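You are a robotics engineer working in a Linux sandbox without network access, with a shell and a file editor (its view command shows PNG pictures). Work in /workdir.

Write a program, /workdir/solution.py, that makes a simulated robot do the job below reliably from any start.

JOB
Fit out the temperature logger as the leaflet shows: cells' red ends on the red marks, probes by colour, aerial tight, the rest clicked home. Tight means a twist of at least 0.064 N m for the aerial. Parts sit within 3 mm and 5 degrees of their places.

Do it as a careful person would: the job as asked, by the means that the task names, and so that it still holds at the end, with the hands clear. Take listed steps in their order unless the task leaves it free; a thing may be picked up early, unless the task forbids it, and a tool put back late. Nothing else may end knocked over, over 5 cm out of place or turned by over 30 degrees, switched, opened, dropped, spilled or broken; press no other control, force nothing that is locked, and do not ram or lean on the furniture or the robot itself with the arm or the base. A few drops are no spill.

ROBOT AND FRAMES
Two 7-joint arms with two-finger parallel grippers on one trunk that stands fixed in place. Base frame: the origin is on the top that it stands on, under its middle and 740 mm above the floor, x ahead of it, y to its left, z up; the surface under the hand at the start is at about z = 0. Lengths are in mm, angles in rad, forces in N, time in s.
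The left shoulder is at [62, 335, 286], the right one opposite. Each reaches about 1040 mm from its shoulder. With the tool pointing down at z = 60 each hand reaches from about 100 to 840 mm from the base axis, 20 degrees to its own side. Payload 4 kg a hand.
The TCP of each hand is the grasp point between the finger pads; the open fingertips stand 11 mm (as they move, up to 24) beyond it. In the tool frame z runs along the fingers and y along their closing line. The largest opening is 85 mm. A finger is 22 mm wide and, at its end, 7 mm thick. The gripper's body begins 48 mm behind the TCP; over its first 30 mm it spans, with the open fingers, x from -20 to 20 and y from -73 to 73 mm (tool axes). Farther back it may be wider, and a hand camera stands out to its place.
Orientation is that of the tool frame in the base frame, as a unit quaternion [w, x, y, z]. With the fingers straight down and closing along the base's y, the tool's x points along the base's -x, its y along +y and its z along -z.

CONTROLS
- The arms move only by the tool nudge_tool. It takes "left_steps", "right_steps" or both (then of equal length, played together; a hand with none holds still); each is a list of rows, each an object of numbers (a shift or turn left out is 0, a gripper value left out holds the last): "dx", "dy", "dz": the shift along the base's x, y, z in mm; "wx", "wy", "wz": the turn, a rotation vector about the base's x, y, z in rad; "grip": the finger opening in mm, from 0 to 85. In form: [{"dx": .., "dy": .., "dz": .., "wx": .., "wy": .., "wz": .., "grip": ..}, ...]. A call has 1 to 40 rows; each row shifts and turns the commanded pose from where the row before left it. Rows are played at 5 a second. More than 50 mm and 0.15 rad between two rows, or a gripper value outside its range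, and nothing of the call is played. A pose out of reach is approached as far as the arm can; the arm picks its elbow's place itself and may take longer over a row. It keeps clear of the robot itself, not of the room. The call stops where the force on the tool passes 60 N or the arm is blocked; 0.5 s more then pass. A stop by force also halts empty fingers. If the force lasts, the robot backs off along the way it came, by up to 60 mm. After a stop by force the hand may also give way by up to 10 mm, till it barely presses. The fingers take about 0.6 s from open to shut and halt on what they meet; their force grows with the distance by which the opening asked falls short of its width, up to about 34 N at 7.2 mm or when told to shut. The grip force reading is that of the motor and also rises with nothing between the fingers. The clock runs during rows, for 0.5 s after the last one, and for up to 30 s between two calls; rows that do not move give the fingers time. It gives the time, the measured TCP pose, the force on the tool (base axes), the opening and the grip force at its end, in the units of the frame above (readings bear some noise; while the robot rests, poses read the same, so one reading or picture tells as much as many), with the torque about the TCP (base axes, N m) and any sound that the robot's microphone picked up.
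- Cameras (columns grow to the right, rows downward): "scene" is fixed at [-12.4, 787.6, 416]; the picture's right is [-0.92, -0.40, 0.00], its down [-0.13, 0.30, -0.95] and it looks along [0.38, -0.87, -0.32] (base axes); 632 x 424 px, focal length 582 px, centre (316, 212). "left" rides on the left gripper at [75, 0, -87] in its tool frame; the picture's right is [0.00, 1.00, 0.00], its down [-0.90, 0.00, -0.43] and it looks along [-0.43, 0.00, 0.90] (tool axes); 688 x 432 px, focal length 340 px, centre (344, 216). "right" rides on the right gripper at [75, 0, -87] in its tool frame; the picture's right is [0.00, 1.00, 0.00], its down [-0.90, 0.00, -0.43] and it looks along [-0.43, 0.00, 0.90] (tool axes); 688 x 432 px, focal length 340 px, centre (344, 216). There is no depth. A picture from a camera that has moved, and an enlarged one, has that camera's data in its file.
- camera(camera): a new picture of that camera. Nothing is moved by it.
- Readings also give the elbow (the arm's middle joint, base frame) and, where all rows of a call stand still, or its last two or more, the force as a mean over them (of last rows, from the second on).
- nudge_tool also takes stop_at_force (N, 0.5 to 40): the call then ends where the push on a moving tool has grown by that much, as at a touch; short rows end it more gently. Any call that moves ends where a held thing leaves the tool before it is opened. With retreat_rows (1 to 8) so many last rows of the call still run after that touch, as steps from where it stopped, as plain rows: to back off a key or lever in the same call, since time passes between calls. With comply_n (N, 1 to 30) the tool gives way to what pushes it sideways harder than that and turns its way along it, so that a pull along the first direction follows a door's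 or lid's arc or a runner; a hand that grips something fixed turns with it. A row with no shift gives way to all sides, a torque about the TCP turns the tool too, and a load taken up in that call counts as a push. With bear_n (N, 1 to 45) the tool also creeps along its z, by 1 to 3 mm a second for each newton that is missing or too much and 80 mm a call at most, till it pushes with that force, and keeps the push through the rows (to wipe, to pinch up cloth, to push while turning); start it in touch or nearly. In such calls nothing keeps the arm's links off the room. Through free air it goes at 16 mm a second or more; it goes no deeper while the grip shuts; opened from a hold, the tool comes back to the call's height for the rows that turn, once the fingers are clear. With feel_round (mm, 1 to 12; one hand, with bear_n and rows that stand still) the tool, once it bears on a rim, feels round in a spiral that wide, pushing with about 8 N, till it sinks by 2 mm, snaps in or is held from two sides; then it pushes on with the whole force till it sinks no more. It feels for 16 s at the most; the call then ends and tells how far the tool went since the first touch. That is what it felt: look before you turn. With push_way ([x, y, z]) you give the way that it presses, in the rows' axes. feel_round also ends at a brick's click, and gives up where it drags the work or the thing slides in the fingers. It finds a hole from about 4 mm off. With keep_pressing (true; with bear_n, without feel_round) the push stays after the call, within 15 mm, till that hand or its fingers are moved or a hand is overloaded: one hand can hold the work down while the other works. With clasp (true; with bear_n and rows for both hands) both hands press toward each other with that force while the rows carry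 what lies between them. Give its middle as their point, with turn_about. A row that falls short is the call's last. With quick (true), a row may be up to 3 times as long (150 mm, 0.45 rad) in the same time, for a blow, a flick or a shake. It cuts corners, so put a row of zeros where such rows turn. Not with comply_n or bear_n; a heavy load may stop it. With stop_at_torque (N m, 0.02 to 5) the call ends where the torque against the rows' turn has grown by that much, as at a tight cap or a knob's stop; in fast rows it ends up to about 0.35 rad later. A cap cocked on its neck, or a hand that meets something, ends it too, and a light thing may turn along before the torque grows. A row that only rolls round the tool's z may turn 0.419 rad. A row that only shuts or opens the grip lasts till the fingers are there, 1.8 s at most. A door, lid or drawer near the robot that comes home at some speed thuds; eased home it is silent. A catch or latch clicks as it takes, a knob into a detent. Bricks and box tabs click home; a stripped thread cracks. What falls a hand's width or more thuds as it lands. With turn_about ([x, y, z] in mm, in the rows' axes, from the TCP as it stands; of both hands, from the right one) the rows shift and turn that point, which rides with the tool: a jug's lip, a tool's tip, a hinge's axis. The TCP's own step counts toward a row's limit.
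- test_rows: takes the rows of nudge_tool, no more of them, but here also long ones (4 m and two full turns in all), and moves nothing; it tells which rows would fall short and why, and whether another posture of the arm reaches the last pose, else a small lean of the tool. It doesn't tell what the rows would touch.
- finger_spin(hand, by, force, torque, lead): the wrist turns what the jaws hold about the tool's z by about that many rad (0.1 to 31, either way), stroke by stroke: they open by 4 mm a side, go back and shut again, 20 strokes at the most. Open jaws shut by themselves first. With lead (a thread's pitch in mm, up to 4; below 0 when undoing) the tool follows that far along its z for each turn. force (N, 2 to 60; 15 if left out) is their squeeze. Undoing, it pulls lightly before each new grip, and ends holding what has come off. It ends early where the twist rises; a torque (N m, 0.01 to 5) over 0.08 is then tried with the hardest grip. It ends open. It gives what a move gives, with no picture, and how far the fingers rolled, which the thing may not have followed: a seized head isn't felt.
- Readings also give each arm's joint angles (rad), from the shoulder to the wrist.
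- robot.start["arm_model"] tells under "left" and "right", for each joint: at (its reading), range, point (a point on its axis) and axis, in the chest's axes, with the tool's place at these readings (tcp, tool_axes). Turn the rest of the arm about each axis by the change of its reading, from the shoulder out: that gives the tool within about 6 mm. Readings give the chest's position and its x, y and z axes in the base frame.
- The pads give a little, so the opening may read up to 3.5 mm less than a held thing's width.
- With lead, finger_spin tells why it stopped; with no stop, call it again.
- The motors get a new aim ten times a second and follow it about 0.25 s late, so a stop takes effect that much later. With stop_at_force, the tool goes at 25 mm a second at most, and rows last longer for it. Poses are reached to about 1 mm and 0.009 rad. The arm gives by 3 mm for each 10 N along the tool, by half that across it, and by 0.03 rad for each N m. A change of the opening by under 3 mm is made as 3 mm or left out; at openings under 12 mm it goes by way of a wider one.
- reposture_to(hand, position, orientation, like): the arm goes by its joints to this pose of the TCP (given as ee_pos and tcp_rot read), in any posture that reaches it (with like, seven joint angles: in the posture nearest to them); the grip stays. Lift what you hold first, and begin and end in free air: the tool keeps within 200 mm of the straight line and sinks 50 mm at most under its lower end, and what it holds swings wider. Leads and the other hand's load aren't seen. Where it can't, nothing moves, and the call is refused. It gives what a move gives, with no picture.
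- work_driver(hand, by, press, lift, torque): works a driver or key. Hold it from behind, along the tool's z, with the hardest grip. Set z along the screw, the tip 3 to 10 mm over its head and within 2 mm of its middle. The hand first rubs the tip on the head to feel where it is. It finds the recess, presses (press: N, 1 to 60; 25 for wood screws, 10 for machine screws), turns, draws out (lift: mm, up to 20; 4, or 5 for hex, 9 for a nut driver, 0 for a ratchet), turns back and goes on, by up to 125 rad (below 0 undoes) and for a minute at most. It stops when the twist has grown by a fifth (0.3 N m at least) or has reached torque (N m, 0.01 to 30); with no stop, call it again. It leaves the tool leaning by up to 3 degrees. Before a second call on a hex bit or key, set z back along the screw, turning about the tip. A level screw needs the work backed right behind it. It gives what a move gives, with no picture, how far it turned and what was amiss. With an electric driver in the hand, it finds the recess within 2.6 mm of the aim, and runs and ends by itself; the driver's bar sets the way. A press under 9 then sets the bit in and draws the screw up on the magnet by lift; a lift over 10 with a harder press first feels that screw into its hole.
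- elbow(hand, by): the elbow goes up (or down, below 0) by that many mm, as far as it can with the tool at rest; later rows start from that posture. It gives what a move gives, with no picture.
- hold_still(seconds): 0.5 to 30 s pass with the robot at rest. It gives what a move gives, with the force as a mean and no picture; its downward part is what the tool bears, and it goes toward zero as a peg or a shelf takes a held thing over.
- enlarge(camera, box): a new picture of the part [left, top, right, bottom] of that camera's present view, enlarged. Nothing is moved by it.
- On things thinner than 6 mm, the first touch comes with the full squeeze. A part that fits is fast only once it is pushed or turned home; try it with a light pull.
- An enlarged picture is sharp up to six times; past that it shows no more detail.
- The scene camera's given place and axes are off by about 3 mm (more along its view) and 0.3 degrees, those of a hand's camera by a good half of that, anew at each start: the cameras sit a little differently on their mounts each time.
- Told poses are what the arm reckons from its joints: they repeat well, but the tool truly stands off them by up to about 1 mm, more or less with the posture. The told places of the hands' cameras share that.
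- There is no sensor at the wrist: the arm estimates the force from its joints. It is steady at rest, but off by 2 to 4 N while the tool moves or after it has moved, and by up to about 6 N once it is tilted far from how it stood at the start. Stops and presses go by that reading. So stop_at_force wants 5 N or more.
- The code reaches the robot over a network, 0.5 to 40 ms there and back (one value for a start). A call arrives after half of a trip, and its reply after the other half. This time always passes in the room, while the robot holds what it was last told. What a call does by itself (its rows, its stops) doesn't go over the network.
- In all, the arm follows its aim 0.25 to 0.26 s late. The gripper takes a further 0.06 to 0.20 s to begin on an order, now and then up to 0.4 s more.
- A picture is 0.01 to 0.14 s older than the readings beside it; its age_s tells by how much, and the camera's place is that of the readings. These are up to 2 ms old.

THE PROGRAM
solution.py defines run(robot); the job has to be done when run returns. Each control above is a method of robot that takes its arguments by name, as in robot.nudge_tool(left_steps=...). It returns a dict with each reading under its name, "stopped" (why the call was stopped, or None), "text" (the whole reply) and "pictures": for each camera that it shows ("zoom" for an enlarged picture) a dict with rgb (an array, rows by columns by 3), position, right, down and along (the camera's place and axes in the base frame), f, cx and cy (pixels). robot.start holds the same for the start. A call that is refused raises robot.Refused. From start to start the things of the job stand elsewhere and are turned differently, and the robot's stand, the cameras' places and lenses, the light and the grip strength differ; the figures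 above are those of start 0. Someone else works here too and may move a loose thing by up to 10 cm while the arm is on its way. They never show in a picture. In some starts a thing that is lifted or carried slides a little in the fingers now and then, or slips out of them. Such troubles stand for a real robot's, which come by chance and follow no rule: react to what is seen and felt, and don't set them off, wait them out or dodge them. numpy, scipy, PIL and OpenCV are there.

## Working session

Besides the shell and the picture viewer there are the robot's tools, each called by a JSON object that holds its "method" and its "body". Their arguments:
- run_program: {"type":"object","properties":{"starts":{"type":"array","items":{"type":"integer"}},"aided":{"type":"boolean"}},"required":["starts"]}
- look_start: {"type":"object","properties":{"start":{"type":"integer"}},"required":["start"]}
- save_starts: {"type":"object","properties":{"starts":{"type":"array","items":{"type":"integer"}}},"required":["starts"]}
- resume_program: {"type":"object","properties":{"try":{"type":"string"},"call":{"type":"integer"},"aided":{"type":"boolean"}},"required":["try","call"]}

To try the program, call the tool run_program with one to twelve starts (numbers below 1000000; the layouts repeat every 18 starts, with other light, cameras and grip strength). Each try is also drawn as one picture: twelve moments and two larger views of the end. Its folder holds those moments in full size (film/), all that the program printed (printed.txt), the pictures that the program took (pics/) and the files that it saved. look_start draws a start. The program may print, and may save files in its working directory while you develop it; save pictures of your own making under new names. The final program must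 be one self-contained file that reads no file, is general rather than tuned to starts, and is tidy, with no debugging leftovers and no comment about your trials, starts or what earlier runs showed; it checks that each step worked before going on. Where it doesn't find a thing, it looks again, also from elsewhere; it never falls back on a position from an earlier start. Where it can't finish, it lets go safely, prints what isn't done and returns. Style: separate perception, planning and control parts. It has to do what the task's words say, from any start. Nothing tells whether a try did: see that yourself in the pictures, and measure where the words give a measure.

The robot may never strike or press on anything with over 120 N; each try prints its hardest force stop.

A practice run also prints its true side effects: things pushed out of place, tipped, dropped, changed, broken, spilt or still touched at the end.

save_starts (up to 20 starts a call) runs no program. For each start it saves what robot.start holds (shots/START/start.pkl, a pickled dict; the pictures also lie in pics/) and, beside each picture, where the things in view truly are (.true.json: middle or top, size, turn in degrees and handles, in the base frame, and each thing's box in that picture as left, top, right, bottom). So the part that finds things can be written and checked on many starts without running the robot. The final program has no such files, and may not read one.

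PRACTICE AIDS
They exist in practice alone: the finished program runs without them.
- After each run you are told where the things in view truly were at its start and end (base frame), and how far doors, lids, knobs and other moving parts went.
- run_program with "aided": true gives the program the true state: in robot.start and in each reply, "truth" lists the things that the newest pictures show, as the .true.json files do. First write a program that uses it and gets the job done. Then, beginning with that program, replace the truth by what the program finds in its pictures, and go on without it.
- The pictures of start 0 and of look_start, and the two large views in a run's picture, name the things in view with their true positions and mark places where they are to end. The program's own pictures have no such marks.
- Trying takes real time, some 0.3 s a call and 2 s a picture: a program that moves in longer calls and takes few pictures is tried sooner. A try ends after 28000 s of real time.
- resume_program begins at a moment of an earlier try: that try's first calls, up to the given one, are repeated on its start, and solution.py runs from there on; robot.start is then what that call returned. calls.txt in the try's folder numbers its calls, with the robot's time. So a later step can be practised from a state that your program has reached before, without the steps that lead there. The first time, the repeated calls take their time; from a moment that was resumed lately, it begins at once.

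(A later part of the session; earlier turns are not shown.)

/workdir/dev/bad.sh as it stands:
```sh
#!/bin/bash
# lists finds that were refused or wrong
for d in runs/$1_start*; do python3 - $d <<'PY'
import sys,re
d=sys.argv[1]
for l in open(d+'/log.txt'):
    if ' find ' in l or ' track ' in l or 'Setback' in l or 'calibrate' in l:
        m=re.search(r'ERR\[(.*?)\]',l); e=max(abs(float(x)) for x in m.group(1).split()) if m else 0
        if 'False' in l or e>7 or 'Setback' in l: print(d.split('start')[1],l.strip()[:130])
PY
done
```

```bash
cd /workdir && cat src/e_control.py
```

```text
# =====================================================================================
# Control
# =====================================================================================

PRESS_FORCE = 33


class Setback(Exception):
    """A step went wrong in a way that a fresh look and another try may mend."""


class Refusal(Setback):
    """The robot refused a call, and nothing moved."""


class Link:
    """The robot, with its latest readings and a count of the clicks that it has heard."""

    def __init__(self, robot):
        self.robot, self.readings, self.clicks = robot, dict(robot.start), 0

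    def call(self, name, **arguments):
        try:
            reply = getattr(self.robot, name)(**arguments)
        except self.robot.Refused as refusal:
            raise Refusal(f"{name} was refused: {refusal}") from refusal
        self.readings.update(reply)
        self.clicks += any(sound in str(reply.get("heard")) for sound in ("snap", "click"))
        heard(name, arguments, reply)  # DEV
        return reply


@dataclass
class Load:
    """A part in the fingers: its pose in the tool frame, its width, the opening on it, and its origin.

    Once it has slid by an unknown amount, the sag is how much lower it may hang.
    """
    part: Thing
    grasp: np.ndarray
    width: float
    gap: float
    origin: np.ndarray
    sag: float = 0.0


class Arm:
    """The moves of one arm, with its gripper and its camera."""

    OPEN, HIGH, GIVE = 85.0, 380.0, 0.3

    def __init__(self, link, side):
        self.link, self.side, self.camera, self.load = link, side, Camera(), None
        start = link.readings
        self.planner = Planner(side, start["arm_model"][side], np.array(start["chest position"]))
        self.first_view = View(start["pictures"][side], self.camera, self.pose, self.gap)

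    def reading(self, name):
        return self.link.readings[f"{self.side}_{name}"]

    @property
    def pose(self):
        w, x, y, z = self.reading("tcp_rot")
        return frame(Rotation.from_quat([x, y, z, w]).as_matrix(), self.reading("ee_pos"))

    @property
    def gap(self):
        return float(np.clip(self.reading("finger_gap"), 0, self.OPEN))

    @property
    def drift(self):
        return self.planner.kinematics.drift(self.reading("joint angles"), self.pose)

    def cloud(self, *gaps):
        """Points on the hand and on what it holds, in the tool frame."""
        clouds = [HAND_BODY.cloud] + [fingers(round(gap)).cloud for gap in (self.gap, *gaps) if gap is not None]
        if self.load:
            part = carry(self.load.grasp, self.load.part.kind.cloud)
            clouds += [part - sag * self.pose[2, :3] for sag in {0, self.load.sag}]
        return np.concatenate(clouds)

    def rows(self, path, step=45.0, turn_step=0.14):
        """The rows that lead from where the tool stands through some poses."""
        rows = []
        for before, after in itertools.pairwise([self.pose, *path]):
            change = np.append(after[:3, 3] - before[:3, 3], rotvec(after @ inverse(before)))
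            count = max(1, math.ceil(distance(before, after) / step), math.ceil(turn_between(before, after) / turn_step))
            rows += [dict(zip(("dx", "dy", "dz", "wx", "wy", "wz"), (change / count).tolist())) for _ in range(count)]
        return rows

    def play(self, rows, **options):
        """Plays rows, makes sure that the load is still there, and tells why they stopped, if they did."""
        for first in range(0, len(rows), 40):
            stopped = self.link.call("nudge_tool", **{f"{self.side}_steps": rows[first:first + 40]}, **options)["stopped"]
            self.check_load()
            if stopped:
                return stopped
        return None

    def check_load(self):
        """Notices a load that has gone, or that has slid until the fingers hold a thinner piece of it."""
        load = self.load
        if load and self.gap < 1.2:
            self.load, load.part.last_place = None, self.pose[:3, 3]
            raise Setback(f"the {load.part.name} slipped out of the fingers")
        if load and not load.sag and self.gap < load.gap - 2.5:
            self.distrust_load()

    def distrust_load(self):
        self.load.sag = 45.0
        raise Setback(f"the {self.load.part.name} has slid in the fingers")

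    def follow(self, path, step=45.0, gap=None):
        """Goes through poses in free air; empty fingers may take a new opening."""
        rows, goal = self.rows(path, step) + [{}, {}], path[-1]
        if gap is not None and not self.load:
            rows[0]["grip"] = float(gap)
        stopped = self.play(rows)
        if not stopped and 4 < distance(self.pose, goal) < 20:
            stopped = self.play(self.rows([goal], 10) + [{}, {}])
        if stopped or distance(self.pose, goal) > 6 or turn_between(self.pose, goal) > 0.06:
            note("short", self.side, stopped, self.pose, goal, self.reading("joint angles"))  # DEV
            self.planner.shunned.append(goal)
            raise Setback(f"the {self.side} arm did not get where it was sent")

    def reaches(self, path):
        """Whether the robot itself finds every pose of a way within reach."""
        rows = self.rows(path[::-1 - len(path) // 38][::-1], 1000, 3)
        reply = self.link.call("test_rows", **{f"{self.side}_steps": rows})
        return "fall short" not in reply["text"]

    def can_tour(self, relief, poses):
        return self.planner.can_tour(relief, self.reading("joint angles"), [self.pose, *poses], self.cloud(self.OPEN))

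    def reposture(self, goal):
        """Goes by the joints, high over the table, into the usual posture over a goal, if it can."""
        self.follow([shifted(self.pose, Z * max(0, self.HIGH - self.pose[2, 3]))])
        over = shifted(goal, Z * max(0, self.HIGH - goal[2, 3]))
        with contextlib.suppress(Refusal):
            self.link.call("reposture_to", hand=self.side, position=over[:3, 3].tolist(),
                           orientation=np.roll(Rotation.from_matrix(over[:3, :3]).as_quat(), 1).tolist(),
                           like=self.planner.kinematics.posture(over)[0].tolist())
        note("reposture", self.side, distance(self.pose, over), self.drift, self.reading("joint angles"))  # DEV
        self.check_load()

    def travel(self, relief, goal, gap=None):
        """Goes up, across and down to a pose; the fingers go to their new opening on the way across."""
        for goes_first in (self.planner.station(400, 250), self.planner.in_the_open(goal), None):
            way = self.planner.way(relief, self.reading("joint angles"), self.pose, goal, self.cloud(gap),
                                   30 if self.load else 15)
            if way and self.reaches(way + [goal]):
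                break
            note("no way", self.side, bool(way), goal, self.reading("joint angles"))  # DEV
            if goes_first is None:
                self.planner.shunned.append(goal)
                raise Setback(f"the {self.side} arm has no way to its goal")
            self.reposture(goes_first)
        if distance(self.pose, way[0]) > 2:
            self.follow(way[:1], 25)
        self.follow(way[1:], 20 if self.load else 45, gap)
        if distance(self.pose, goal) > 2:
            self.follow([goal], 20)

    def settle(self, goal, tolerance=0.4):
        """Closes in on a pose that is near by, unless the tool already bears on something."""
        for _ in range(5):
            there = distance(self.pose, goal) < tolerance and turn_between(self.pose, goal) < 0.008
            if there or self.reading("contact_force")[2] > 9:
                break
            self.follow([goal], 8)

    def feel_to(self, goal, force=7.0):
        """Goes toward a pose until something is touched, and tells how far it then is."""
        for _ in range(3):
            before = self.pose
            stopped = self.play(self.rows([goal], 2.5) + [{}], stop_at_force=force)
            if not stopped or distance(before, self.pose) < 1.5:
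                break
        return distance(self.pose, goal)

    def give_up(self, tool, retreat, reason):
        """Draws back from a tool pose that didn't serve, and shuns it from then on."""
        self.planner.shunned.append(tool)
        self.follow([retreat], 10)
        raise Setback(reason)

    def push_down(self, force, rows=8, **options):
        """Bears down with a force, takes the push off again, and tells how the push ended."""
        stopped = self.play([{} for _ in range(rows)], bear_n=force, push_way=[0, 0, -1], **options)
        note("bore", self.pose, self.reading("contact_force"))  # DEV
        self.play([{"dz": self.GIVE * max(0.0, self.reading("contact_force")[2] - 2)}, {}, {}])
        return str(stopped)

    def feel_in(self, force):
        """Feels round on a rim for the hole, pushes in, and tells whether it found one."""
        return "sank" in self.push_down(force, 3, feel_round=3)

    def grip(self, gap):
        if gap > 0:
            self.load = None
        self.play([{"grip": float(gap)}, {}, {}])

    def held(self):
        return self.load and Thing(self.load.part.name, self.load.part.kind, self.pose @ self.load.grasp)

    def look(self, target=None, width=None):
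        """A view of the hand's camera, enlarged so that it spans a width round the target."""
        if target is None:
            picture = self.link.call("camera", camera=self.side)["pictures"][self.side]
        else:
            view = self.first_view
            size = np.array(view.rgb.shape[1::-1])
            target = carry(view.tool @ inverse(self.pose), target)
            half = np.clip(width * view.scale(target) / size[0], 1 / 6, 0.99) * size / 2
            middle = np.clip(view.project(target), half, size - half)
            box = np.append(middle - half, middle + half).round().astype(int).tolist()
            picture = self.link.call("enlarge", camera=self.side, box=box)["pictures"]["zoom"]
        return View(picture, self.camera, self.pose, self.gap, self.held())


class Job:
    """Fits the parts one after the other, and checks each."""

    ATTEMPTS = 12
    SURVEYS = ([(320, 40), (320, 280), (320, 520)], [(400, 0), (380, 200), (300, 420)])

    def __init__(self, robot):
        self.link, self.scene = Link(robot), Scene()
        self.arms = {side: Arm(self.link, side) for side in ("right", "left")}
        self.planners = [arm.planner for arm in self.arms.values()]
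        self.arm = self.arms["left"]
        self.surveys = itertools.cycle(self.SURVEYS)
        self.presses = collections.Counter()
        self.lookouts = collections.defaultdict(list)
        self.missed_at, self.distrusted = {}, set()

    # ----- getting about

    def relief(self, *without):
        if self.scene.leaflet.pose is None:
            return Relief([self.scene.stand, Thing("unknown", UNKNOWN, np.eye(4))])
        return Relief(self.scene.obstacles(*without))

    def park(self):
        """Takes the working arm out of the way and into its usual posture."""
        arm, home = self.arm, self.arm.planner.station(320, 520)
        if distance(arm.pose, home) > 10:
            arm.travel(self.relief(), home, Arm.OPEN)
        note("parked", arm.side, arm.drift, arm.reading("elbow"), arm.reading("joint angles"))  # DEV
        if arm.drift > 0.3:
            arm.reposture(home)
        return True

    def use(self, side):
        """Makes one arm the working one, in a good posture."""
        if self.arm.side != side or self.arm.drift > 1.5 and not self.arm.load:
            self.park()
            self.arm = self.arms[side]
        return self.arm

    def use_nearer(self, place):
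        return self.use("left" if place[1] > 70 else "right" if place[1] < -70 else self.arm.side)

    # ----- looking

    def survey(self):
        """Views of the whole table from both arms."""
        views, stations, relief = [], next(self.surveys), self.relief()
        for side in self.arms:
            arm, taken = self.use(side), []
            for station in stations:
                arm.travel(relief, arm.planner.station(*station), Arm.OPEN)
                taken.append(arm.look())
            arm.camera.balance(taken)
            views += taken
        return views

    def look_at(self, target, height, width, tried=(), switch_cost=2.5):
        """Views of a place from three sides, by the working arm unless the other sees it much better."""
        relief, options = self.relief(), []
        for arm in sorted(self.arms.values(), key=lambda arm: arm is not self.arm):
            extra = 0 if arm is self.arm else switch_cost
            if all(cost > extra for cost, _, _ in options):
                options += [(cost + extra, arm, poses)
                            for cost, poses in arm.planner.lookouts(relief, arm.pose, target, height, tried)]
        if not options:
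            raise Setback("there is no place to look from")
        options = [(arm, poses) for _, arm, poses in sorted(options, key=cost_first)]
        arm, poses = next(((arm, poses) for arm, poses in options[:6] if arm.can_tour(relief, poses)), options[0])
        self.use(arm.side)
        views = []
        for pose in poses:
            arm.travel(relief, pose, Arm.OPEN)
            views.append(arm.look(target, width))
        return views

    def calibrate(self, side):
        arm, views = self.use(side), []
        for _ in range(4):
            views += self.look_at(self.scene.case.pose[:3, 3], 250, 420, [view.tool for view in views], math.inf)
            if len(views) > 3 and self.scene.calibrate(arm.camera, views[-6:]):
                return
        raise Setback("the case doesn't look as it should")

    def take_stock(self):
        """Finds the case, the leaflet, the boards and the parts."""
        scene, views = self.scene, self.survey()
        if not (scene.find(scene.case, views) and scene.find(scene.leaflet, views)):
            raise Setback("the case and the leaflet are not both to be seen")
        for side in ("left", "right"):
            self.calibrate(side)
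        for thing in scene.loose():
            if DARK not in thing.kind.keys[0]:
                scene.find(thing, views)
        for board in scene.boards:
            if board.pose is not None:
                self.look_round(board.middle)
        return True

    def look_round(self, place, tried=()):
        """Checks all that is round a place, and searches there for things that are missing."""
        self.use_nearer(place)
        views = self.look_at(place * (1, 1, 0), 340, 620, tried)
        self.scene.review(views)
        for thing in self.scene.loose():
            if thing.pose is None:
                self.scene.find(thing, views, place, 190, 0.8)
        return views

    def close_views(self, thing):
        """Views of a thing from a new side. A doubtful thing that can't be looked at gives none."""
        radius = thing.kind.radius
        try:
            views = self.look_at(thing.middle, 160 + 1.4 * radius, 3.2 * radius + 90, self.lookouts[thing][-2:])
< truncated lines 337-345 >
... """Measures a thing and checks what lies near it; tells whether it is there."""
        scene = self.scene
        on_case = distance(thing.pose, scene.case.pose) < 130
        if not on_case:
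            self.use_nearer(thing.middle)
        views = self.close_views(thing)
        if views and on_case and not scene.track(scene.case, views):
            self.find_case()
            views = self.close_views(thing)
        if views and (thing.fast and scene.track(thing, views) or scene.find(thing, views, thing.middle, 60)):
            scene.review(views, thing)
            thing.doubtful = False
            return True
        scene.phantoms.append(Thing("phantom", thing.kind, thing.pose))
        scene.lose(thing)
        return False

    def examine(self, thing):
        """Makes sure of a thing's pose; if it isn't where it was, looks round there, then everywhere."""
        scene = self.scene
        if thing.pose is not None and self.look_closely(thing):
            return
        scene.phantoms.clear()
        place, sides = thing.last_place, []
        for wide in (False, False, True, True):
            if wide:
                views = self.survey()
                scene.review(views)
                scene.find(thing, views, proof=0.6)
            elif place is not None:
                with contextlib.suppress(Setback):
                    sides.append(self.look_round(place, sides)[0].tool)
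            if thing.pose is not None and self.look_closely(thing):
                scene.phantoms.clear()
                return
        thing.last_place, thing.strictness = place, max(0.65, 0.78 * thing.strictness)
        raise Setback(f"the {thing.name} is not to be seen")

    def find_case(self):
        """Makes sure of the case's pose, wherever it has gone."""
        scene, tried = self.scene, []
        for _ in range(2):
            views = self.look_at(scene.case.pose[:3, 3], 330, 620, tried)
            tried.append(views[0].tool)
            if scene.track(scene.case, views) or scene.find(scene.case, views):
                return views
        if not scene.find(scene.case, self.survey()):
            raise Setback("the case is not to be seen")
        return self.look_at(scene.case.pose[:3, 3], 330, 620)

    # ----- handling

    def check_part(self, part):
        """A last look at a part from just over it. One that is twice measured alike counts as there."""
        view = self.arm.look(part.middle, 3 * part.kind.radius + 40)
        if not self.scene.track(part, [view], leeway((3, 3, 0.1), (0.002, 0.002, 0.02)), 0.7):
            before, self.missed_at[part] = self.missed_at.get(part), part.pose
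            if before is None or mismatch(part.kind, before, part.pose) > 5:
                raise Setback(f"the {part.name} is no longer where it was")

    def pick(self, part, move):
        arm, kind, relief = self.use(move.side), part.kind, self.relief()
        planned, tool = part.pose, move.pick.tool
        grasp = inverse(tool) @ planned
        tips = carry(tool, Z * tip_reach(move.width))
        height = max(30, carry(planned, kind.corners)[:, 2].max() + 14 - tips[2])
        hover = shifted(tool, tool[:3, 2] * height / tool[2, 2])
        rise = max(0, 10 - relief.room(carry(hover, arm.cloud(move.pick.gap)), 6))
        hover = shifted(hover, Z * rise) if rise < 40 else shifted(tool, way_out(tool) * height)
        try:
            arm.travel(relief, hover, move.pick.gap)
        except Setback:
            arm.planner.shunned.append(tool)
            raise
        self.check_part(part)
        tool = kind.nearest_twin(part.pose, planned) @ inverse(grasp)
        above = shifted(tool, way_out(tool) * height)
        if distance(arm.pose, above) > 8:
            arm.travel(relief, above)
        arm.settle(above, 0.6)
        if arm.feel_to(shifted(tool, way_out(tool) * 2)) > 3:
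            arm.give_up(tool, above, f"something is in the way of the fingers at the {part.name}")
        arm.feel_to(tool)
        note("pick at", part, inverse(tool) @ arm.pose, arm.reading("contact_force"))  # DEV
        arm.grip(0)
        note("gripped", arm.gap, move.width)  # DEV
        if not move.width - 4 < arm.gap < move.width + 2.5:
            arm.grip(move.pick.gap)
            arm.give_up(tool, above, f"the fingers did not close on the {part.name} as they should")
        arm.load = Load(part, squared(inverse(arm.pose) @ tool, grasp, kind), move.width, arm.gap, tool @ grasp)
        self.scene.lose(part)
        self.presses[part], self.lookouts[part], part.strictness = 0, [], 1.0
        arm.follow([shifted(arm.pose, Z * 22)], 6)

    def put_down(self, hold):
        arm, load = self.arm, self.arm.load
        if not is_over(arm.pose, hold.tool):
            over = shifted(hold.tool, Z * (20 + load.sag))
            arm.travel(self.relief(), over)
            arm.settle(over, 0.8)
        arm.feel_to(shifted(hold.tool, -Z), 5)
        self.scene.place(load.part, arm.pose @ load.grasp)
        arm.grip(hold.gap)

    def put_for(self, goals, like):
        load = self.arm.load
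        return best_put(self.arm.planner, self.relief(), load.part.kind, load.grasp, load.width, goals, like)

    def let_go(self):
        """Puts what a hand still holds back where it came from, or else on the bare table."""
        for arm in self.arms.values():
            if arm.load:
                load = self.use(arm.side).load
                back = Hold(load.origin @ inverse(load.grasp), load.width + PLAYS[-1][0], 0)
                spots = itertools.chain(*parking_poses(self.relief(), load.part.kind))
                if is_over(arm.pose, back.tool):
                    self.put_down(back)
                else:
                    home = None if load.sag else self.put_for([load.origin], back.tool)
                    self.put_down(home or self.put_for(spots, arm.pose) or back)

    def aim(self):
        """Measures the part in the fingers and the case under it; tells whether the case is there."""
        arm, scene, load = self.arm, self.scene, self.arm.load
        held = arm.held()
        views = [arm.look(), arm.look((held.middle + scene.seat(load.part)[:3, 3]) / 2, 3 * held.kind.radius + 30)]
        if not scene.regauge(held, views) and load.part not in self.distrusted:
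            self.distrusted.add(load.part)
            arm.distrust_load()
        load.grasp = inverse(arm.pose) @ held.pose
        for view in views:
            view.hand[1:] = [held]
        return scene.track(scene.case, views, leeway((5, 5, 0.3), (0.001, 0.001, 0.05)), 0.8)

    def deliver(self, put):
        """Takes the load to its seat; if it has slid, or the case has moved, or it misses, aims anew."""
        arm, load = self.arm, self.arm.load
        part, kind = load.part, load.part.kind
        for _ in range(4):
            hover = shifted(put.tool, Z * (kind.handling.depth + 16))
            arm.travel(self.relief(), hover)
            aimed = self.aim()
            if not aimed:
                self.find_case()
                self.use(arm.side)
            seat = self.scene.seat(part)
            tool = kind.nearest_twin(seat, put.tool @ load.grasp) @ inverse(load.grasp)
            note("aim", inverse(put.tool) @ tool)  # DEV
            if distance(tool, put.tool) > 3.5 or turn_between(tool, put.tool) > 0.05:
                put = self.put_for([seat], tool)
                if put is None:
                    break
                aimed = aimed and distance(put.tool, tool) < 2 and distance(hover, tool) < kind.handling.depth + 28
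            if aimed and self.insert(tool):
                part.pose = seat
                if arm.load:
                    arm.grip(put.gap)
                return
        raise Setback(f"the {part.name} could not be brought into its seat")

    def insert(self, tool):
        """Lowers the load and pushes or screws it home; tells whether it may be let go there."""
        arm, part = self.arm, self.arm.load.part
        handling = part.kind.handling
        arm.settle(shifted(tool, Z * (handling.depth + 8)), 1.0)
        arm.settle(shifted(tool, Z * (handling.depth + 2.5)), 0.3)
        clicks = self.link.clicks
        on_rim = arm.feel_to(tool, 5) > handling.entry
        note("touch", arm.pose[:3, 3] - tool[:3, 3], arm.reading("contact_force"))  # DEV
        if on_rim:
            on_rim = not arm.feel_in(handling.force)
            note("felt", arm.pose[:3, 3] - tool[:3, 3], arm.reading("contact_force"), self.link.clicks - clicks)  # DEV
        if part.kind is AERIAL:
            entered = not on_rim and arm.pose[2, 3] - tool[2, 3] > 1.5
            if entered:
                part.pose = self.scene.seat(part)
                part.fast = self.screw_down(part, arm.load.grasp[0, 3])
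        else:
            if self.link.clicks == clicks:
                arm.push_down(handling.force)
                note("pushed", arm.pose[:3, 3] - tool[:3, 3], arm.reading("contact_force"), self.link.clicks - clicks)  # DEV
            if self.link.clicks == clicks and distance(arm.pose, tool) > 3:
                arm.feel_in(handling.force)
                note("felt", arm.pose[:3, 3] - tool[:3, 3], arm.reading("contact_force"), self.link.clicks - clicks)  # DEV
            part.fast = self.link.clicks > clicks
            entered = part.fast or arm.pose[2, 3] - tool[2, 3] < 0.6 * handling.depth
        if not entered:
            arm.follow([shifted(arm.pose, Z * 20)], 5)
        return entered

    def screw_down(self, part, aside=0.0):
        """Turns the aerial, which stands between the fingers, by its base; tells whether it ends tight."""
        arm, (point, gap) = self.arm, part.kind.handling.top
        level = carry(self.scene.seat(part), point)[2] + tip_reach(gap)
        arm.grip(gap)
        arm.settle(arm.pose @ frame(place=X * aside), 1.0)
        for rise, torque in ((3, 0.12), (0, 0.12), (0, 0.12), (0, 0.08)):
            arm.feel_to(shifted(arm.pose, Z * min(0, level + rise - arm.pose[2, 3])), 5)
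            reply = self.link.call("finger_spin", hand=arm.side, by=31, force=20, torque=torque, lead=1.0)
            note("spin", reply["stopped"], reply.get("fingers rolled"), arm.pose[2, 3] - level, arm.gap)  # DEV
            if reply["stopped"]:
                break
        return "twist" in str(reply["stopped"])

    def drive_home(self, part):
        """Presses a part that stands in its seat home with the fingertips, or screws it down."""
        self.presses[part] += 1
        standing = shifted(self.scene.seat(part), Z * self.scene.misfit(part)[1])
        choice = best_press(self.planners, self.relief(part), part.kind, standing)
        if choice is None:
            raise Setback(f"there is no room for the fingers over the {part.name}")
        arm, hold = self.use(choice[0]), choice[1]
        over = shifted(hold.tool, Z * (15 if hold.gap == 0 else part.kind.corners[:, 2].max()))
        arm.travel(self.relief(), over, hold.gap)
        arm.settle(over)
        if part.kind is AERIAL:
            part.fast = self.screw_down(part)
        else:
            arm.feel_to(shifted(hold.tool, -Z * 4), 5)
            arm.push_down(PRESS_FORCE)
            note("pressed", part, arm.pose[:3, 3] - hold.tool[:3, 3])  # DEV
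            part.fast = True
        arm.follow([over], 10)

    def shove(self, part):
        """Shoves a part that can't be gripped where it lies into the open."""
        choice = best_shove(self.planners, self.relief(part), part.kind, part.pose)
        if choice is None:
            raise Setback(f"there is no room to take hold of the {part.name}")
        side, tool, shift = choice
        note("shove", part.name, side, tool, shift)  # DEV
        arm, over = self.use(side), shifted(tool, Z * 25)
        arm.travel(self.relief(), over, 0)
        arm.settle(over)
        if arm.feel_to(tool) > 3:
            arm.give_up(tool, over, f"something is in the way of the fingers at the {part.name}")
        arm.feel_to(shifted(tool, shift))
        self.scene.place(part, shifted(part.pose, (arm.pose - tool)[:3, 3] * (1, 1, 0)))
        arm.follow([shifted(arm.pose, -3 * unit(shift))], 3)

    # ----- the job

    def fit_step(self, part):
        """Looks at a part and does the next thing that it needs; tells whether it is fitted."""
        scene = self.scene
        for other in scene.loose():
            if other.doubtful and other is not part:
                with contextlib.suppress(Setback):
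                    self.examine(other)
                other.doubtful = False
        self.examine(part)
        sideways, upward, turn = scene.misfit(part)
        note("misfit", part.name, sideways, upward, turn, part.fast)  # DEV
        if scene.is_home(part):
            part.fitted, part.pose = True, scene.seat(part)
        elif sideways < 3.5 and turn < 0.2 and upward < part.kind.handling.depth and (
                self.presses[part] < 2 or part.kind is AERIAL and upward < 5):
            self.drive_home(part)
        else:
            move = next_move(self.planners, self.relief(part), part, scene.seat(part))
            note("move", part.name, move)  # DEV
            if move is None:
                self.shove(part)
            elif np.allclose(move.goal, scene.seat(part)):
                self.pick(part, move)
                self.deliver(move.put)
            else:
                self.pick(part, move)
                self.put_down(move.put)
        return part.fitted

    def inspect(self):
        """Looks the logger over; a part that doesn't show in its seat counts as not fitted."""
        scene, views = self.scene, self.find_case()
        for part in scene.parts:
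            shown = scene.showing(part, views)
            if shown:
                part.fitted = scene.track(part, shown, leeway((1,) * 3, (0.01,) * 3), 0.8) and scene.is_home(part)
                note("inspected", part.name, *scene.misfit(part), part.fitted)  # DEV
        return True

    def persist(self, step):
        """Repeats a step until it is done, and tells whether it is."""
        for _ in range(self.ATTEMPTS):
            try:
                self.let_go()
                if step():
                    return True
            except Setback as setback:
                print(f"Setback: {setback}.")
        return False

    def fit_all(self):
        """Fits the parts that are not yet fitted, in their order; stops at one that can't be."""
        return all(part.fitted or self.persist(functools.partial(self.fit_step, part)) for part in self.scene.parts)

    def run(self):
        if self.persist(self.take_stock) and self.fit_all() and self.persist(self.inspect):
            self.fit_all()
        self.persist(self.park)
        missing = [part.name for part in self.scene.parts if not part.fitted]
        print(f"Not fitted: {', '.join(missing)}." if missing else "All parts are fitted.")


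def run(robot):
    Job(robot).run()
```

```bash
cd /workdir && dev/sum.sh 029; dev/bad.sh 029; grep -E "parked|reposture|no way" runs/029*/log.txt | cut -c1-200 | head -60
```

```text
113 308:memory stick(56,34) cost3.14; spin-14.84/1.31; spinT7.75/4.91
114 spin-14.66/2.66; spin-7.33/5.86; 398:miss track case 0.08; 440:aerial(0,0) SLID; 440:miss track case 0.19; 451:miss track case 0.05; 451:miss find case 0.05; 460:miss track case 0.05; 460:miss find case 0.06; 487:miss find case 0.06; 487:Setback: the case is not to be seen.; 506:miss track case 0.14; 515:miss track case 0.12; spinT0.21/1.86; 624:green probe(0,0) touch12.4; 626:felt[-0.1, -0.3, -0.1] clicks1; 670:yellow probe(0,0) touch10.2; 672:felt[0.5, 0.7, 0.7] clicks1; 719:red probe(11,11) touch13.5; 721:felt[0.9, 1.2, 1.5] clicks1
115 254:felt[0.4, -0.1, 1.4] clicks1; 313:memory stick(56,34) cost3.17; spin-14.66/5.82; spinT5.62/-1.08; 438:purple probe(0,0) touch11.1; 440:felt[0.3, -0.2, 0.7] clicks1; 537:yellow probe(0,0) touch9.6; 539:felt[0.6, -0.0, 0.9] clicks1; 583:red probe(11,11) touch8.7
116 275:display(29,0) noclick5.8; 277:felt[-0.8, -1.1, 0.4] clicks1; 300:memory stick(46,45) cost3.48; 365:aerial(0,0) touch9.1; 367:felt[-1.0, -1.3, 4.7] clicks0; spin-17.98/4.03; spinT0.56/-0.07; 459:green probe(0,0) touch9.5; 461:felt[-0.2, 0.1, 0.4] clicks1
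117 291:Setback: the display slipped out of the fingers.; 324:reply nudge_tool thud stopped in row 13 (left hand): the held thing left the tool; the com; 324:Setback: the display slipped out of the fingers.; 485:memory stick(56,34) touch11.9; 487:felt[-0.7, -2.7, 0.5] clicks1; 498:misfit memory stick 0.34 0.52 0.05 True ; 528:aerial(0,0) SLID; 531:felt[0.3, 9.0, 4.9] clicks0; spin-16.58/4.18; spinT2.09/2.38; 620:green probe(0,0) touch12.5; 622:felt[0.4, -0.2, 0.4] clicks1; 664:yellow probe(0,0) touch9.9; 666:felt[-0.1, -0.0, 0.3] clicks1; 710:red probe(11,11) touch9.9; 712:felt[0.4, 0.1, -0.2] clicks1
118 359:memory stick(56,34) touch9.8; 361:felt[1.3, 0.9, -0.0] clicks1; spin-15.36/0.70; spinT3.37/1.30; 457:purple probe(0,0) touch8.6; 556:yellow probe(0,0) touch10.3; 558:felt[0.0, 0.3, 0.5] clicks1; 608:red probe(11,11) touch10.0; 610:felt[-0.5, -0.8, -0.4] clicks1
113 [64 118s] find second cell [312.6 243.9  24.8] tilt90 0.32 False <6v> ERR[ 0.6 -0.1  1.8] #6
113 [64 118s] find purple probe [ 349.5 -252.1   50. ] tilt90 0.20 False <6v> ERR[ -6.5 -24.1  -5. ] #9
113 [64 118s] find red probe [294.2 248.1  41.3] tilt0 0.33 False <6v> ERR[-58.8 438.1 -13.7] #12
113 [73 154s] find second cell [ 348.5 -198.4   38.8] tilt21 0.14 False <3v> ERR[  36.5 -442.4   15.8] #19
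114 [66 114s] find first cell [322.2 399.3  15.7] tilt90 0.53 True <6v> ERR[-0.8  0.3 -7.3] #5
114 [398 742s] track case [364.2  90.3  27.5] tilt0 0.08 False <3v> ERR[-7.9 11.9] #66
114 [407 750s] track case [371.   88.1  27.8] tilt0 0.28 True <3v> ERR[-1.1  9.7] #67
114 [440 802s] track case [374.7  90.7  27.8] tilt0 0.19 False <2v> ERR[3.6 3.3] #72
114 [451 819s] track case [373.2  88.3  27.8] tilt0 0.05 False <3v> ERR[126.1  29.9] #73
114 [451 819s] find case [509.5  66.8  28. ] tilt0 0.05 False <3v> ERR[260.3   5.9] #74
114 [460 840s] track case [373.4  87.9  27.8] tilt0 0.05 False <3v> ERR[-94.7  94.6] #75
114 [460 840s] find case [270.1 -45.8  28. ] tilt0 0.06 False <3v> ERR[-198.2  -38.6] #76
114 [487 891s] find case [ 74.7 314.7  28. ] tilt0 0.06 False <6v> ERR[-218.3 -102.7] #77
114 [487] Setback: the case is not to be seen.
114 [506 927s] track case [374.7  88.3  27.8] tilt0 0.14 False <3v> ERR[-11.3  -1.2] #78
114 [515 935s] track case [373.7  87.8  27.8] tilt0 0.12 False <3v> ERR[-12.4  -1.6] #79
117 [65 114s] find second cell [268.4 213.7  20.7] tilt66 0.32 False <6v> ERR[ 1.4 -0.3 -2.3] #6
117 [74 152s] find second cell [ 414.9 -238.6   37.5] tilt35 0.13 False <3v> ERR[ 147.9 -452.6   14.5] #21
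117 [74 152s] find display [ 251.9 -233.1   37.9] tilt90 0.48 True <3v> ERR[-3.1  4.9 20.9] #22
117 [291] Setback: the display slipped out of the fingers.
117 [324] Setback: the display slipped out of the fingers.
runs/029_start113/log.txt:[2 9s] parked left 0.30 [65.2, 337.9, 707.1] [-0.319, 0.012, 0.316, 1.611, 0.0, 1.518, -0.937] 
runs/029_start113/log.txt:[4 12s] reposture left 0.75 0.30 [-0.321, 0.012, 0.316, 1.611, 0.002, 1.518, -0.934] 
runs/029_start113/log.txt:[14 27s] parked right 2.62 [76.1, -322.9, 707.1] [1.981, -0.007, 2.688, 1.62, 0.0, 1.518, -0.864] 
runs/029_start113/log.txt:[16 36s] reposture right 0.33 1.21 [0.586, -0.024, 1.21, 1.634, 0.028, 1.513, -0.948] 
runs/029_start113/log.txt:[45 94s] parked left 0.19 [63.9, 341.8, 706.0] [-0.815, 0.03, -0.188, 1.597, 0.005, 1.52, -0.942] 
runs/029_start113/log.txt:[76 182s] parked right 0.16 [62.9, -337.1, 706.9] [-0.461, 0.01, 0.173, 1.614, 0.0, 1.513, -0.937] 
runs/029_start113/log.txt:[214 367s] parked left 0.96 [65.9, 337.1, 707.0] [0.328, -0.005, 0.977, 1.628, 0.002, 1.518, -0.92] 
runs/029_start113/log.txt:[216 371s] reposture left 0.42 0.96 [0.326, -0.002, 0.979, 1.627, -0.002, 1.518, -0.916] 
runs/029_start113/log.txt:[275 461s] parked right 1.08 [43.9, -373.1, 704.1] [-1.71, 0.12, -1.201, 1.578, 0.117, 1.524, -1.066] 
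runs/029_start113/log.txt:[277 466s] reposture right 0.37 0.25 [-0.873, 0.03, -0.25, 1.595, 0.012, 1.52, -0.953] 
runs/029_start113/log.txt:[351 587s] parked left 0.51 [58.9, 344.0, 706.0] [-1.138, 0.037, -0.52, 1.595, 0.019, 1.513, -0.955] 
runs/029_start113/log.txt:[353 590s] reposture left 0.54 0.24 [-0.867, 0.026, -0.239, 1.6, 0.007, 1.513, -0.941] 
runs/029_start113/log.txt:[593 1042s] parked right 1.18 [69.1, -335.8, 707.0] [0.545, -0.003, 1.203, 1.628, 0.003, 1.52, -0.92] 
runs/029_start113/log.txt:[595 1047s] reposture right 0.52 1.19 [0.555, -0.023, 1.187, 1.634, 0.021, 1.515, -0.939] 
runs/029_start114/log.txt:[3 11s] parked left 0.07 [62.0, 339.0, 706.9] [-0.703, 0.017, -0.066, 1.606, 0.002, 1.513, -0.935] 
runs/029_start114/log.txt:[14 27s] parked right 0.52 [65.1, -337.1, 706.9] [-0.113, 0.005, 0.527, 1.621, -0.002, 1.515, -0.932] 
runs/029_start114/log.txt:[16 30s] reposture right 0.75 0.51 [-0.113, 0.005, 0.527, 1.62, 0.0, 1.517, -0.934] 
runs/029_start114/log.txt:[46 89s] parked left 1.22 [18.9, 427.0, 693.0] [-1.857, 0.267, -1.531, 1.58, 0.265, 1.552, -1.25] 
runs/029_start114/log.txt:[48 95s] reposture left 0.77 0.21 [-0.84, 0.024, -0.213, 1.602, 0.007, 1.515, -0.946] 
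runs/029_start114/log.txt:[77 166s] parked right 0.54 [60.0, -347.1, 705.9] [-1.162, 0.045, -0.557, 1.583, 0.024, 1.527, -0.967] 
runs/029_start114/log.txt:[79 169s] reposture right 0.22 0.25 [-0.88, 0.024, -0.251, 1.6, 0.005, 1.513, -0.942] 
runs/029_start114/log.txt:[223 361s] parked left 1.00 [65.0, 336.8, 707.1] [0.368, -0.009, 1.009, 1.63, 0.009, 1.517, -0.929] 
runs/029_start114/log.txt:[225 365s] reposture left 0.62 1.00 [0.365, -0.007, 1.011, 1.63, 0.007, 1.517, -0.923] 
runs/029_start114/log.txt:[236 382s] parked right 0.22 [62.0, -340.8, 706.0] [-0.853, 0.026, -0.223, 1.597, 0.005, 1.522, -0.941] 
runs/029_start114/log.txt:[275 442s] parked left 0.41 [65.9, 336.9, 707.0] [-0.223, 0.01, 0.422, 1.614, -0.003, 1.518, -0.927] 
runs/029_start114/log.txt:[277 445s] reposture left 0.55 0.41 [-0.222, 0.009, 0.421, 1.618, -0.003, 1.518, -0.929] 
runs/029_start114/log.txt:[418 767s] parked right 1.81 [79.1, -319.2, 706.1] [1.176, 0.026, 1.892, 1.63, -0.026, 1.52, -0.848] 
runs/029_start114/log.txt:[420 774s] reposture right 0.83 1.26 [0.632, -0.021, 1.267, 1.634, 0.017, 1.518, -0.934] 
runs/029_start114/log.txt:[463 853s] parked left 0.47 [66.1, 337.0, 707.1] [-0.159, 0.01, 0.487, 1.614, -0.003, 1.522, -0.929] 
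runs/029_start114/log.txt:[465 856s] reposture left 0.46 0.47 [-0.159, 0.01, 0.487, 1.614, -0.003, 1.522, -0.929] 
runs/029_start114/log.txt:[476 868s] parked right 1.52 [45.9, -364.1, 705.1] [0.885, -0.099, 1.431, 1.635, 0.098, 1.515, -1.03] 
runs/029_start114/log.txt:[478 874s] reposture right 0.73 0.70 [0.068, 0.002, 0.716, 1.623, -0.002, 1.518, -0.922] 
runs/029_start114/log.txt:[542 991s] parked left 0.75 [66.0, 337.1, 707.0] [0.115, 0.002, 0.763, 1.621, 0.0, 1.518, -0.922] 
runs/029_start114/log.txt:[544 995s] reposture left 0.77 0.75 [0.117, -0.002, 0.761, 1.625, 0.002, 1.517, -0.927] 
runs/029_start114/log.txt:[695 1228s] parked right 0.49 [60.0, -344.9, 705.8] [-1.119, 0.04, -0.503, 1.59, 0.016, 1.522, -0.953] 
runs/029_start114/log.txt:[697 1232s] reposture right 0.24 0.21 [-0.84, 0.028, -0.215, 1.599, 0.012, 1.518, -0.946] 
runs/029_start114/log.txt:[743 1299s] parked left 0.75 [63.9, 337.2, 707.0] [0.122, -0.003, 0.763, 1.628, 0.007, 1.51, -0.929] 
runs/029_start114/log.txt:[745 1302s] reposture left 0.78 0.75 [0.117, 0.003, 0.766, 1.621, -0.002, 1.52, -0.918] 
runs/029_start115/log.txt:[2 9s] parked left 0.21 [63.9, 338.0, 706.9] [-0.424, 0.012, 0.216, 1.613, -0.005, 1.518, -0.923] 
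runs/029_start115/log.txt:[11 19s] parked right 0.52 [66.0, -337.0, 707.0] [-0.113, 0.009, 0.536, 1.618, -0.007, 1.52, -0.923] 
runs/029_start115/log.txt:[13 22s] reposture right 0.73 0.52 [-0.113, 0.009, 0.536, 1.618, -0.005, 1.52, -0.923] 
runs/029_start115/log.txt:[42 79s] parked left 0.11 [63.0, 340.1, 707.0] [-0.742, 0.023, -0.108, 1.604, -0.002, 1.513, -0.937] 
runs/029_start115/log.txt:[71 156s] parked right 1.16 [38.7, -378.2, 704.0] [-1.792, 0.136, -1.297, 1.578, 0.127, 1.527, -1.075] 
runs/029_start115/log.txt:[73 161s] reposture right 0.62 0.26 [-0.887, 0.03, -0.26, 1.595, 0.007, 1.52, -0.948] 
runs/029_start115/log.txt:[221 363s] parked left 0.60 [59.1, 348.0, 705.9] [-1.232, 0.049, -0.625, 1.587, 0.028, 1.517, -0.965] 
runs/029_start115/log.txt:[223 367s] reposture left 0.37 0.08 [-0.709, 0.023, -0.077, 1.604, 0.002, 1.517, -0.939] 
runs/029_start115/log.txt:[276 452s] parked right 1.17 [37.1, -381.1, 703.2] [-1.805, 0.145, -1.321, 1.585, 0.143, 1.518, -1.084] 
runs/029_start115/log.txt:[278 457s] reposture right 0.32 0.10 [-0.726, 0.026, -0.094, 1.599, 0.003, 1.522, -0.939] 
runs/029_start115/log.txt:[356 588s] parked left 0.22 [62.1, 336.9, 707.1] [-0.407, 0.009, 0.23, 1.616, -0.002, 1.511, -0.932] 
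runs/029_start115/log.txt:[607 1045s] parked right 1.84 [7.1, -497.1, 669.0] [1.204, -0.442, 1.307, 1.632, 0.422, 1.625, -1.468] 
runs/029_start115/log.txt:[609 1051s] reposture right 0.40 0.22 [-0.412, 0.012, 0.225, 1.614, 0.0, 1.513, -0.932] 
runs/029_start116/log.txt:[3 10s] parked left 0.03 [63.0, 339.0, 706.8] [-0.604, 0.017, 0.033, 1.606, -0.002, 1.517, -0.934] 
runs/029_start116/log.txt:[13 25s] parked right 0.24 [63.1, -336.9, 707.0] [-0.393, 0.009, 0.246, 1.616, -0.003, 1.511, -0.934] 
runs/029_start116/log.txt:[43 88s] parked left 1.23 [17.0, 432.0, 692.1] [-1.861, 0.281, -1.559, 1.574, 0.284, 1.559, -1.267] 
runs/029_start116/log.txt:[45 94s] reposture left 0.42 0.18 [-0.812, 0.028, -0.18, 1.597, 0.003, 1.522, -0.937] 
runs/029_start116/log.txt:[74 163s] parked right 0.36 [61.0, -342.2, 706.1] [-0.997, 0.03, -0.365, 1.595, 0.009, 1.515, -0.941] 
runs/029_start116/log.txt:[76 166s] reposture right 0.59 0.03 [-0.656, 0.023, -0.024, 1.604, 0.003, 1.517, -0.939] 
runs/029_start116/log.txt:[87 179s] parked left 0.20 [61.9, 341.1, 706.1] [-0.829, 0.026, -0.199, 1.6, 0.005, 1.517, -0.939] 
runs/029_start116/log.txt:[98 194s] parked right 0.34 [64.9, -337.0, 706.9] [-0.293, 0.01, 0.349, 1.613, -0.003, 1.518, -0.932] 
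runs/029_start116/log.txt:[100 197s] reposture right 0.41 0.34 [-0.293, 0.009, 0.349, 1.618, -0.003, 1.515, -0.93] 
```

View /workdir/runs/029_start114/film.png

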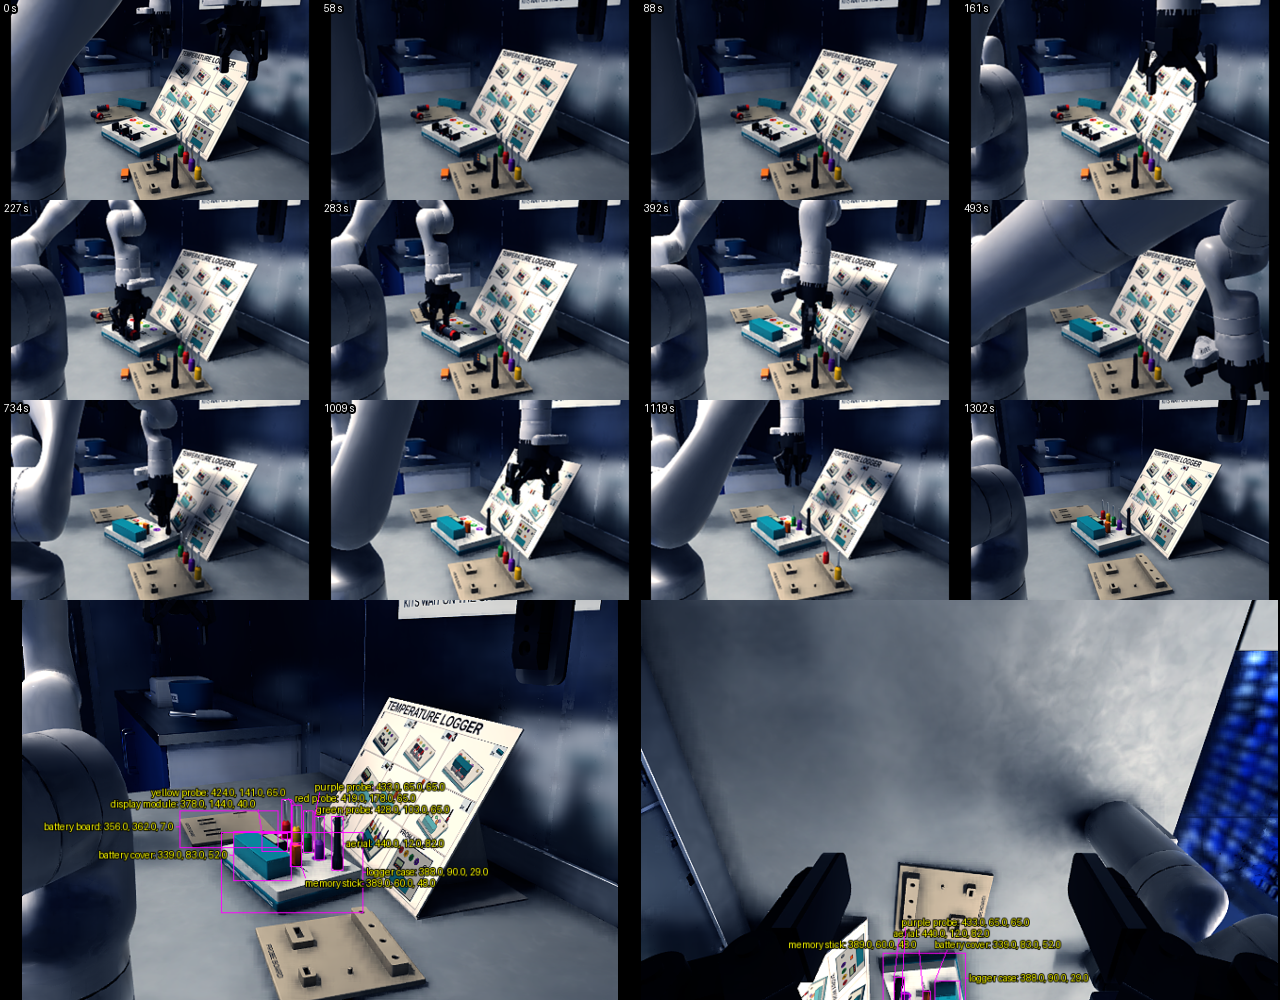

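```bash
cd /workdir && awk -F'[][ ]' '$2>=360 && $2<=570' runs/029_start114/log.txt | cut -c1-260 | head -90
```

```text
[360 575s] track aerial [ 349.5 -208.    54.1] tilt0 0.74 True <1v> ERR[0.5 0.  1.1] #63
[367 588s] pick at aerial [ 0.5 -0.3 -0.3]r[ 0.4 -0.1 -0.1] [0.9, 0.5, 0.5] 
[368 589s] gripped 11.20 10.50 
[375 598s] in hand aerial firm [-0.1 -0.1 -0.1] ry-0.0 0.80 ERR[-0.2  0.4  1.5] slid [-1.  -0.1  2.2] ry-0.0 0.76 ERR[-0.9  1.  -0.7]  #64
[375 598s] track case [365.3  88.8  27.5] tilt0 0.61 True <2v> ERR[1.2 1.5] #65
[375 598s] aim [ 0.2 -0.2 -0.2]r[-0.  -0.1  0. ] 
[383 608s] touch [ 0.6 -1.   4.4] [-0.3, 1.8, 0.0] 
[386 672s] spin None 14.66 2.66 25.20 
[388 734s] reply finger_spin None the grip shut on nothing {'fingers rolled': 7.33, 'strokes': 5} 
[388 734s] spin the grip shut on nothing 7.33 5.86 0.00 
[398 742s] track case [364.2  90.3  27.5] tilt0 0.08 False <3v> ERR[-7.9 11.9] #66
[407 750s] track case [371.   88.1  27.8] tilt0 0.28 True <3v> ERR[-1.1  9.7] #67
[416 759s] find aerial [439.4  12.6  82.9] tilt0 0.73 True <3v> ERR[0.4 0.6 0.9] #68
[416 759s] track green probe [ 418.2 -109.3   56.3] tilt0 0.61 True <3v> ERR[0.2 0.7 1.3] #69
[416 759s] misfit aerial 8.91 0.96 0.00 False 
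[416 759s] move aerial left w10.5 cost 0.94 (0.00,0.00) lean 0,0 gaps 22.5,22.5 to [436.8  21.1  39.4] 
[418 767s] parked right 1.81 [79.1, -319.2, 706.1] [1.176, 0.026, 1.892, 1.63, -0.026, 1.52, -0.848] 
[420 774s] reposture right 0.83 1.26 [0.632, -0.021, 1.267, 1.634, 0.017, 1.518, -0.934] 
[423 780s] track aerial [438.7  12.5  82.9] tilt0 0.77 True <1v> ERR[-0.3  0.5  0.9] #70
[429 792s] pick at aerial [-0.2 -0.4 -0.7]r[ 0.  -0.2 -0.2] [0.2, 0.1, 0.4] 
[430 793s] gripped 11.20 10.50 
[440 802s] in hand aerial firm [ 0.5 -0.2  0.4] ry0.0 0.35 ERR[-0.4 -0.3  1.4] slid [ 1.5 -0.4  4.1] ry0.0 0.53 ERR[-0.2 -1.2 -2.3] SLID #71
[440 802s] track case [374.7  90.7  27.8] tilt0 0.19 False <2v> ERR[3.6 3.3] #72
[451 819s] track case [373.2  88.3  27.8] tilt0 0.05 False <3v> ERR[126.1  29.9] #73
[451 819s] find case [509.5  66.8  28. ] tilt0 0.05 False <3v> ERR[260.3   5.9] #74
[460 840s] track case [373.4  87.9  27.8] tilt0 0.05 False <3v> ERR[-94.7  94.6] #75
[460 840s] find case [270.1 -45.8  28. ] tilt0 0.06 False <3v> ERR[-198.2  -38.6] #76
[463 853s] parked left 0.47 [66.1, 337.0, 707.1] [-0.159, 0.01, 0.487, 1.614, -0.003, 1.522, -0.929] 
[465 856s] reposture left 0.46 0.47 [-0.159, 0.01, 0.487, 1.614, -0.003, 1.522, -0.929] 
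[476 868s] parked right 1.52 [45.9, -364.1, 705.1] [0.885, -0.099, 1.431, 1.635, 0.098, 1.515, -1.03] 
[478 874s] reposture right 0.73 0.70 [0.068, 0.002, 0.716, 1.623, -0.002, 1.518, -0.922] 
[487 891s] find case [ 74.7 314.7  28. ] tilt0 0.06 False <6v> ERR[-218.3 -102.7] #77
[487] Setback: the case is not to be seen.
[506 927s] track case [374.7  88.3  27.8] tilt0 0.14 False <3v> ERR[-11.3  -1.2] #78
[515 935s] track case [373.7  87.8  27.8] tilt0 0.12 False <3v> ERR[-12.4  -1.6] #79
[515 935s] find case [386.7  90.3  27.8] tilt0 0.59 True <3v> ERR[0.7 0.5] #80
[524 945s] find aerial [439.7  12.7  83.3] tilt0 0.78 True <3v> ERR[-0.3  0.7  1.3] #81
[524 945s] misfit aerial 0.61 1.44 0.00 False 
[530 977s] reply finger_spin None the twist at the wrist rose to the torque asked for {'fingers rolled': 0.209, 'strokes': 2} 
[530 977s] spin the twist at the wrist rose to the torque asked for 0.21 1.86 24.00 
[540 986s] track case [387.1  90.6  27.5] tilt0 0.74 True <3v> ERR[1.1 0.9] #82
[540 986s] track aerial [439.7  12.9  83.1] tilt0 0.77 True <3v> ERR[-0.3  0.9  1.1] #83
[540 986s] misfit aerial 0.28 1.57 0.00 True 
[542 991s] parked left 0.75 [66.0, 337.1, 707.0] [0.115, 0.002, 0.763, 1.621, 0.0, 1.518, -0.922] 
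[544 995s] reposture left 0.77 0.75 [0.117, -0.002, 0.761, 1.625, 0.002, 1.517, -0.927] 
[553 1004s] find purple probe [ 407.  -184.8   55.6] tilt0 0.57 True <3v> ERR[0.  0.2 0.6] #84
[553 1004s] track green probe [ 418.  -109.5   55.3] tilt0 0.64 True <2v> ERR[-0.   0.5  0.3] #85
[553 1004s] track yellow probe [ 401.6 -222.5   55.9] tilt0 0.64 True <3v> ERR[-0.4  0.5  0.9] #86
[553 1004s] track red probe [ 412.5 -147.1   55.5] tilt0 0.61 True <3v> ERR[-0.5 -0.1  0.5] #87
[553 1004s] track probe board [ 351.8 -157.5   12.1] tilt0 0.45 True <2v> ERR[-1.2  0.5] #88
[553 1004s] misfit purple probe 252.42 -9.25 0.00 False 
[553 1004s] move purple probe right w15.8 cost 0.75 (0.00,0.00) lean 0,0 gaps 27.8,27.8 to [432.6  66.3  35.5] 
[557 1016s] track purple probe [ 406.9 -184.6   55.6] tilt0 0.62 True <1v> ERR[-0.1  0.4  0.6] #89
[562 1028s] pick at purple probe [0.4 0.4 0.4]r[-0.1  0.2  0.1] [1.5, 1.7, -0.4] 
[563 1029s] gripped 16.00 15.80 
[570 1040s] in hand purple probe firm [ 0.2 -0.4  0.1] ry0.0 0.32 ERR[-0.6  0.5  0.2] slid [-0.8 -0.4  2.2] ry-0.0 0.34 ERR[-0.8 -0.5 -1.9]  #90
[570 1040s] track case [387.6  90.3  27.8] tilt0 0.74 True <2v> ERR[1.6 0.5] #91
[570 1040s] aim [ 0.2  0.9 -0.2]r[ 0.  -0.3  0. ] 
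```

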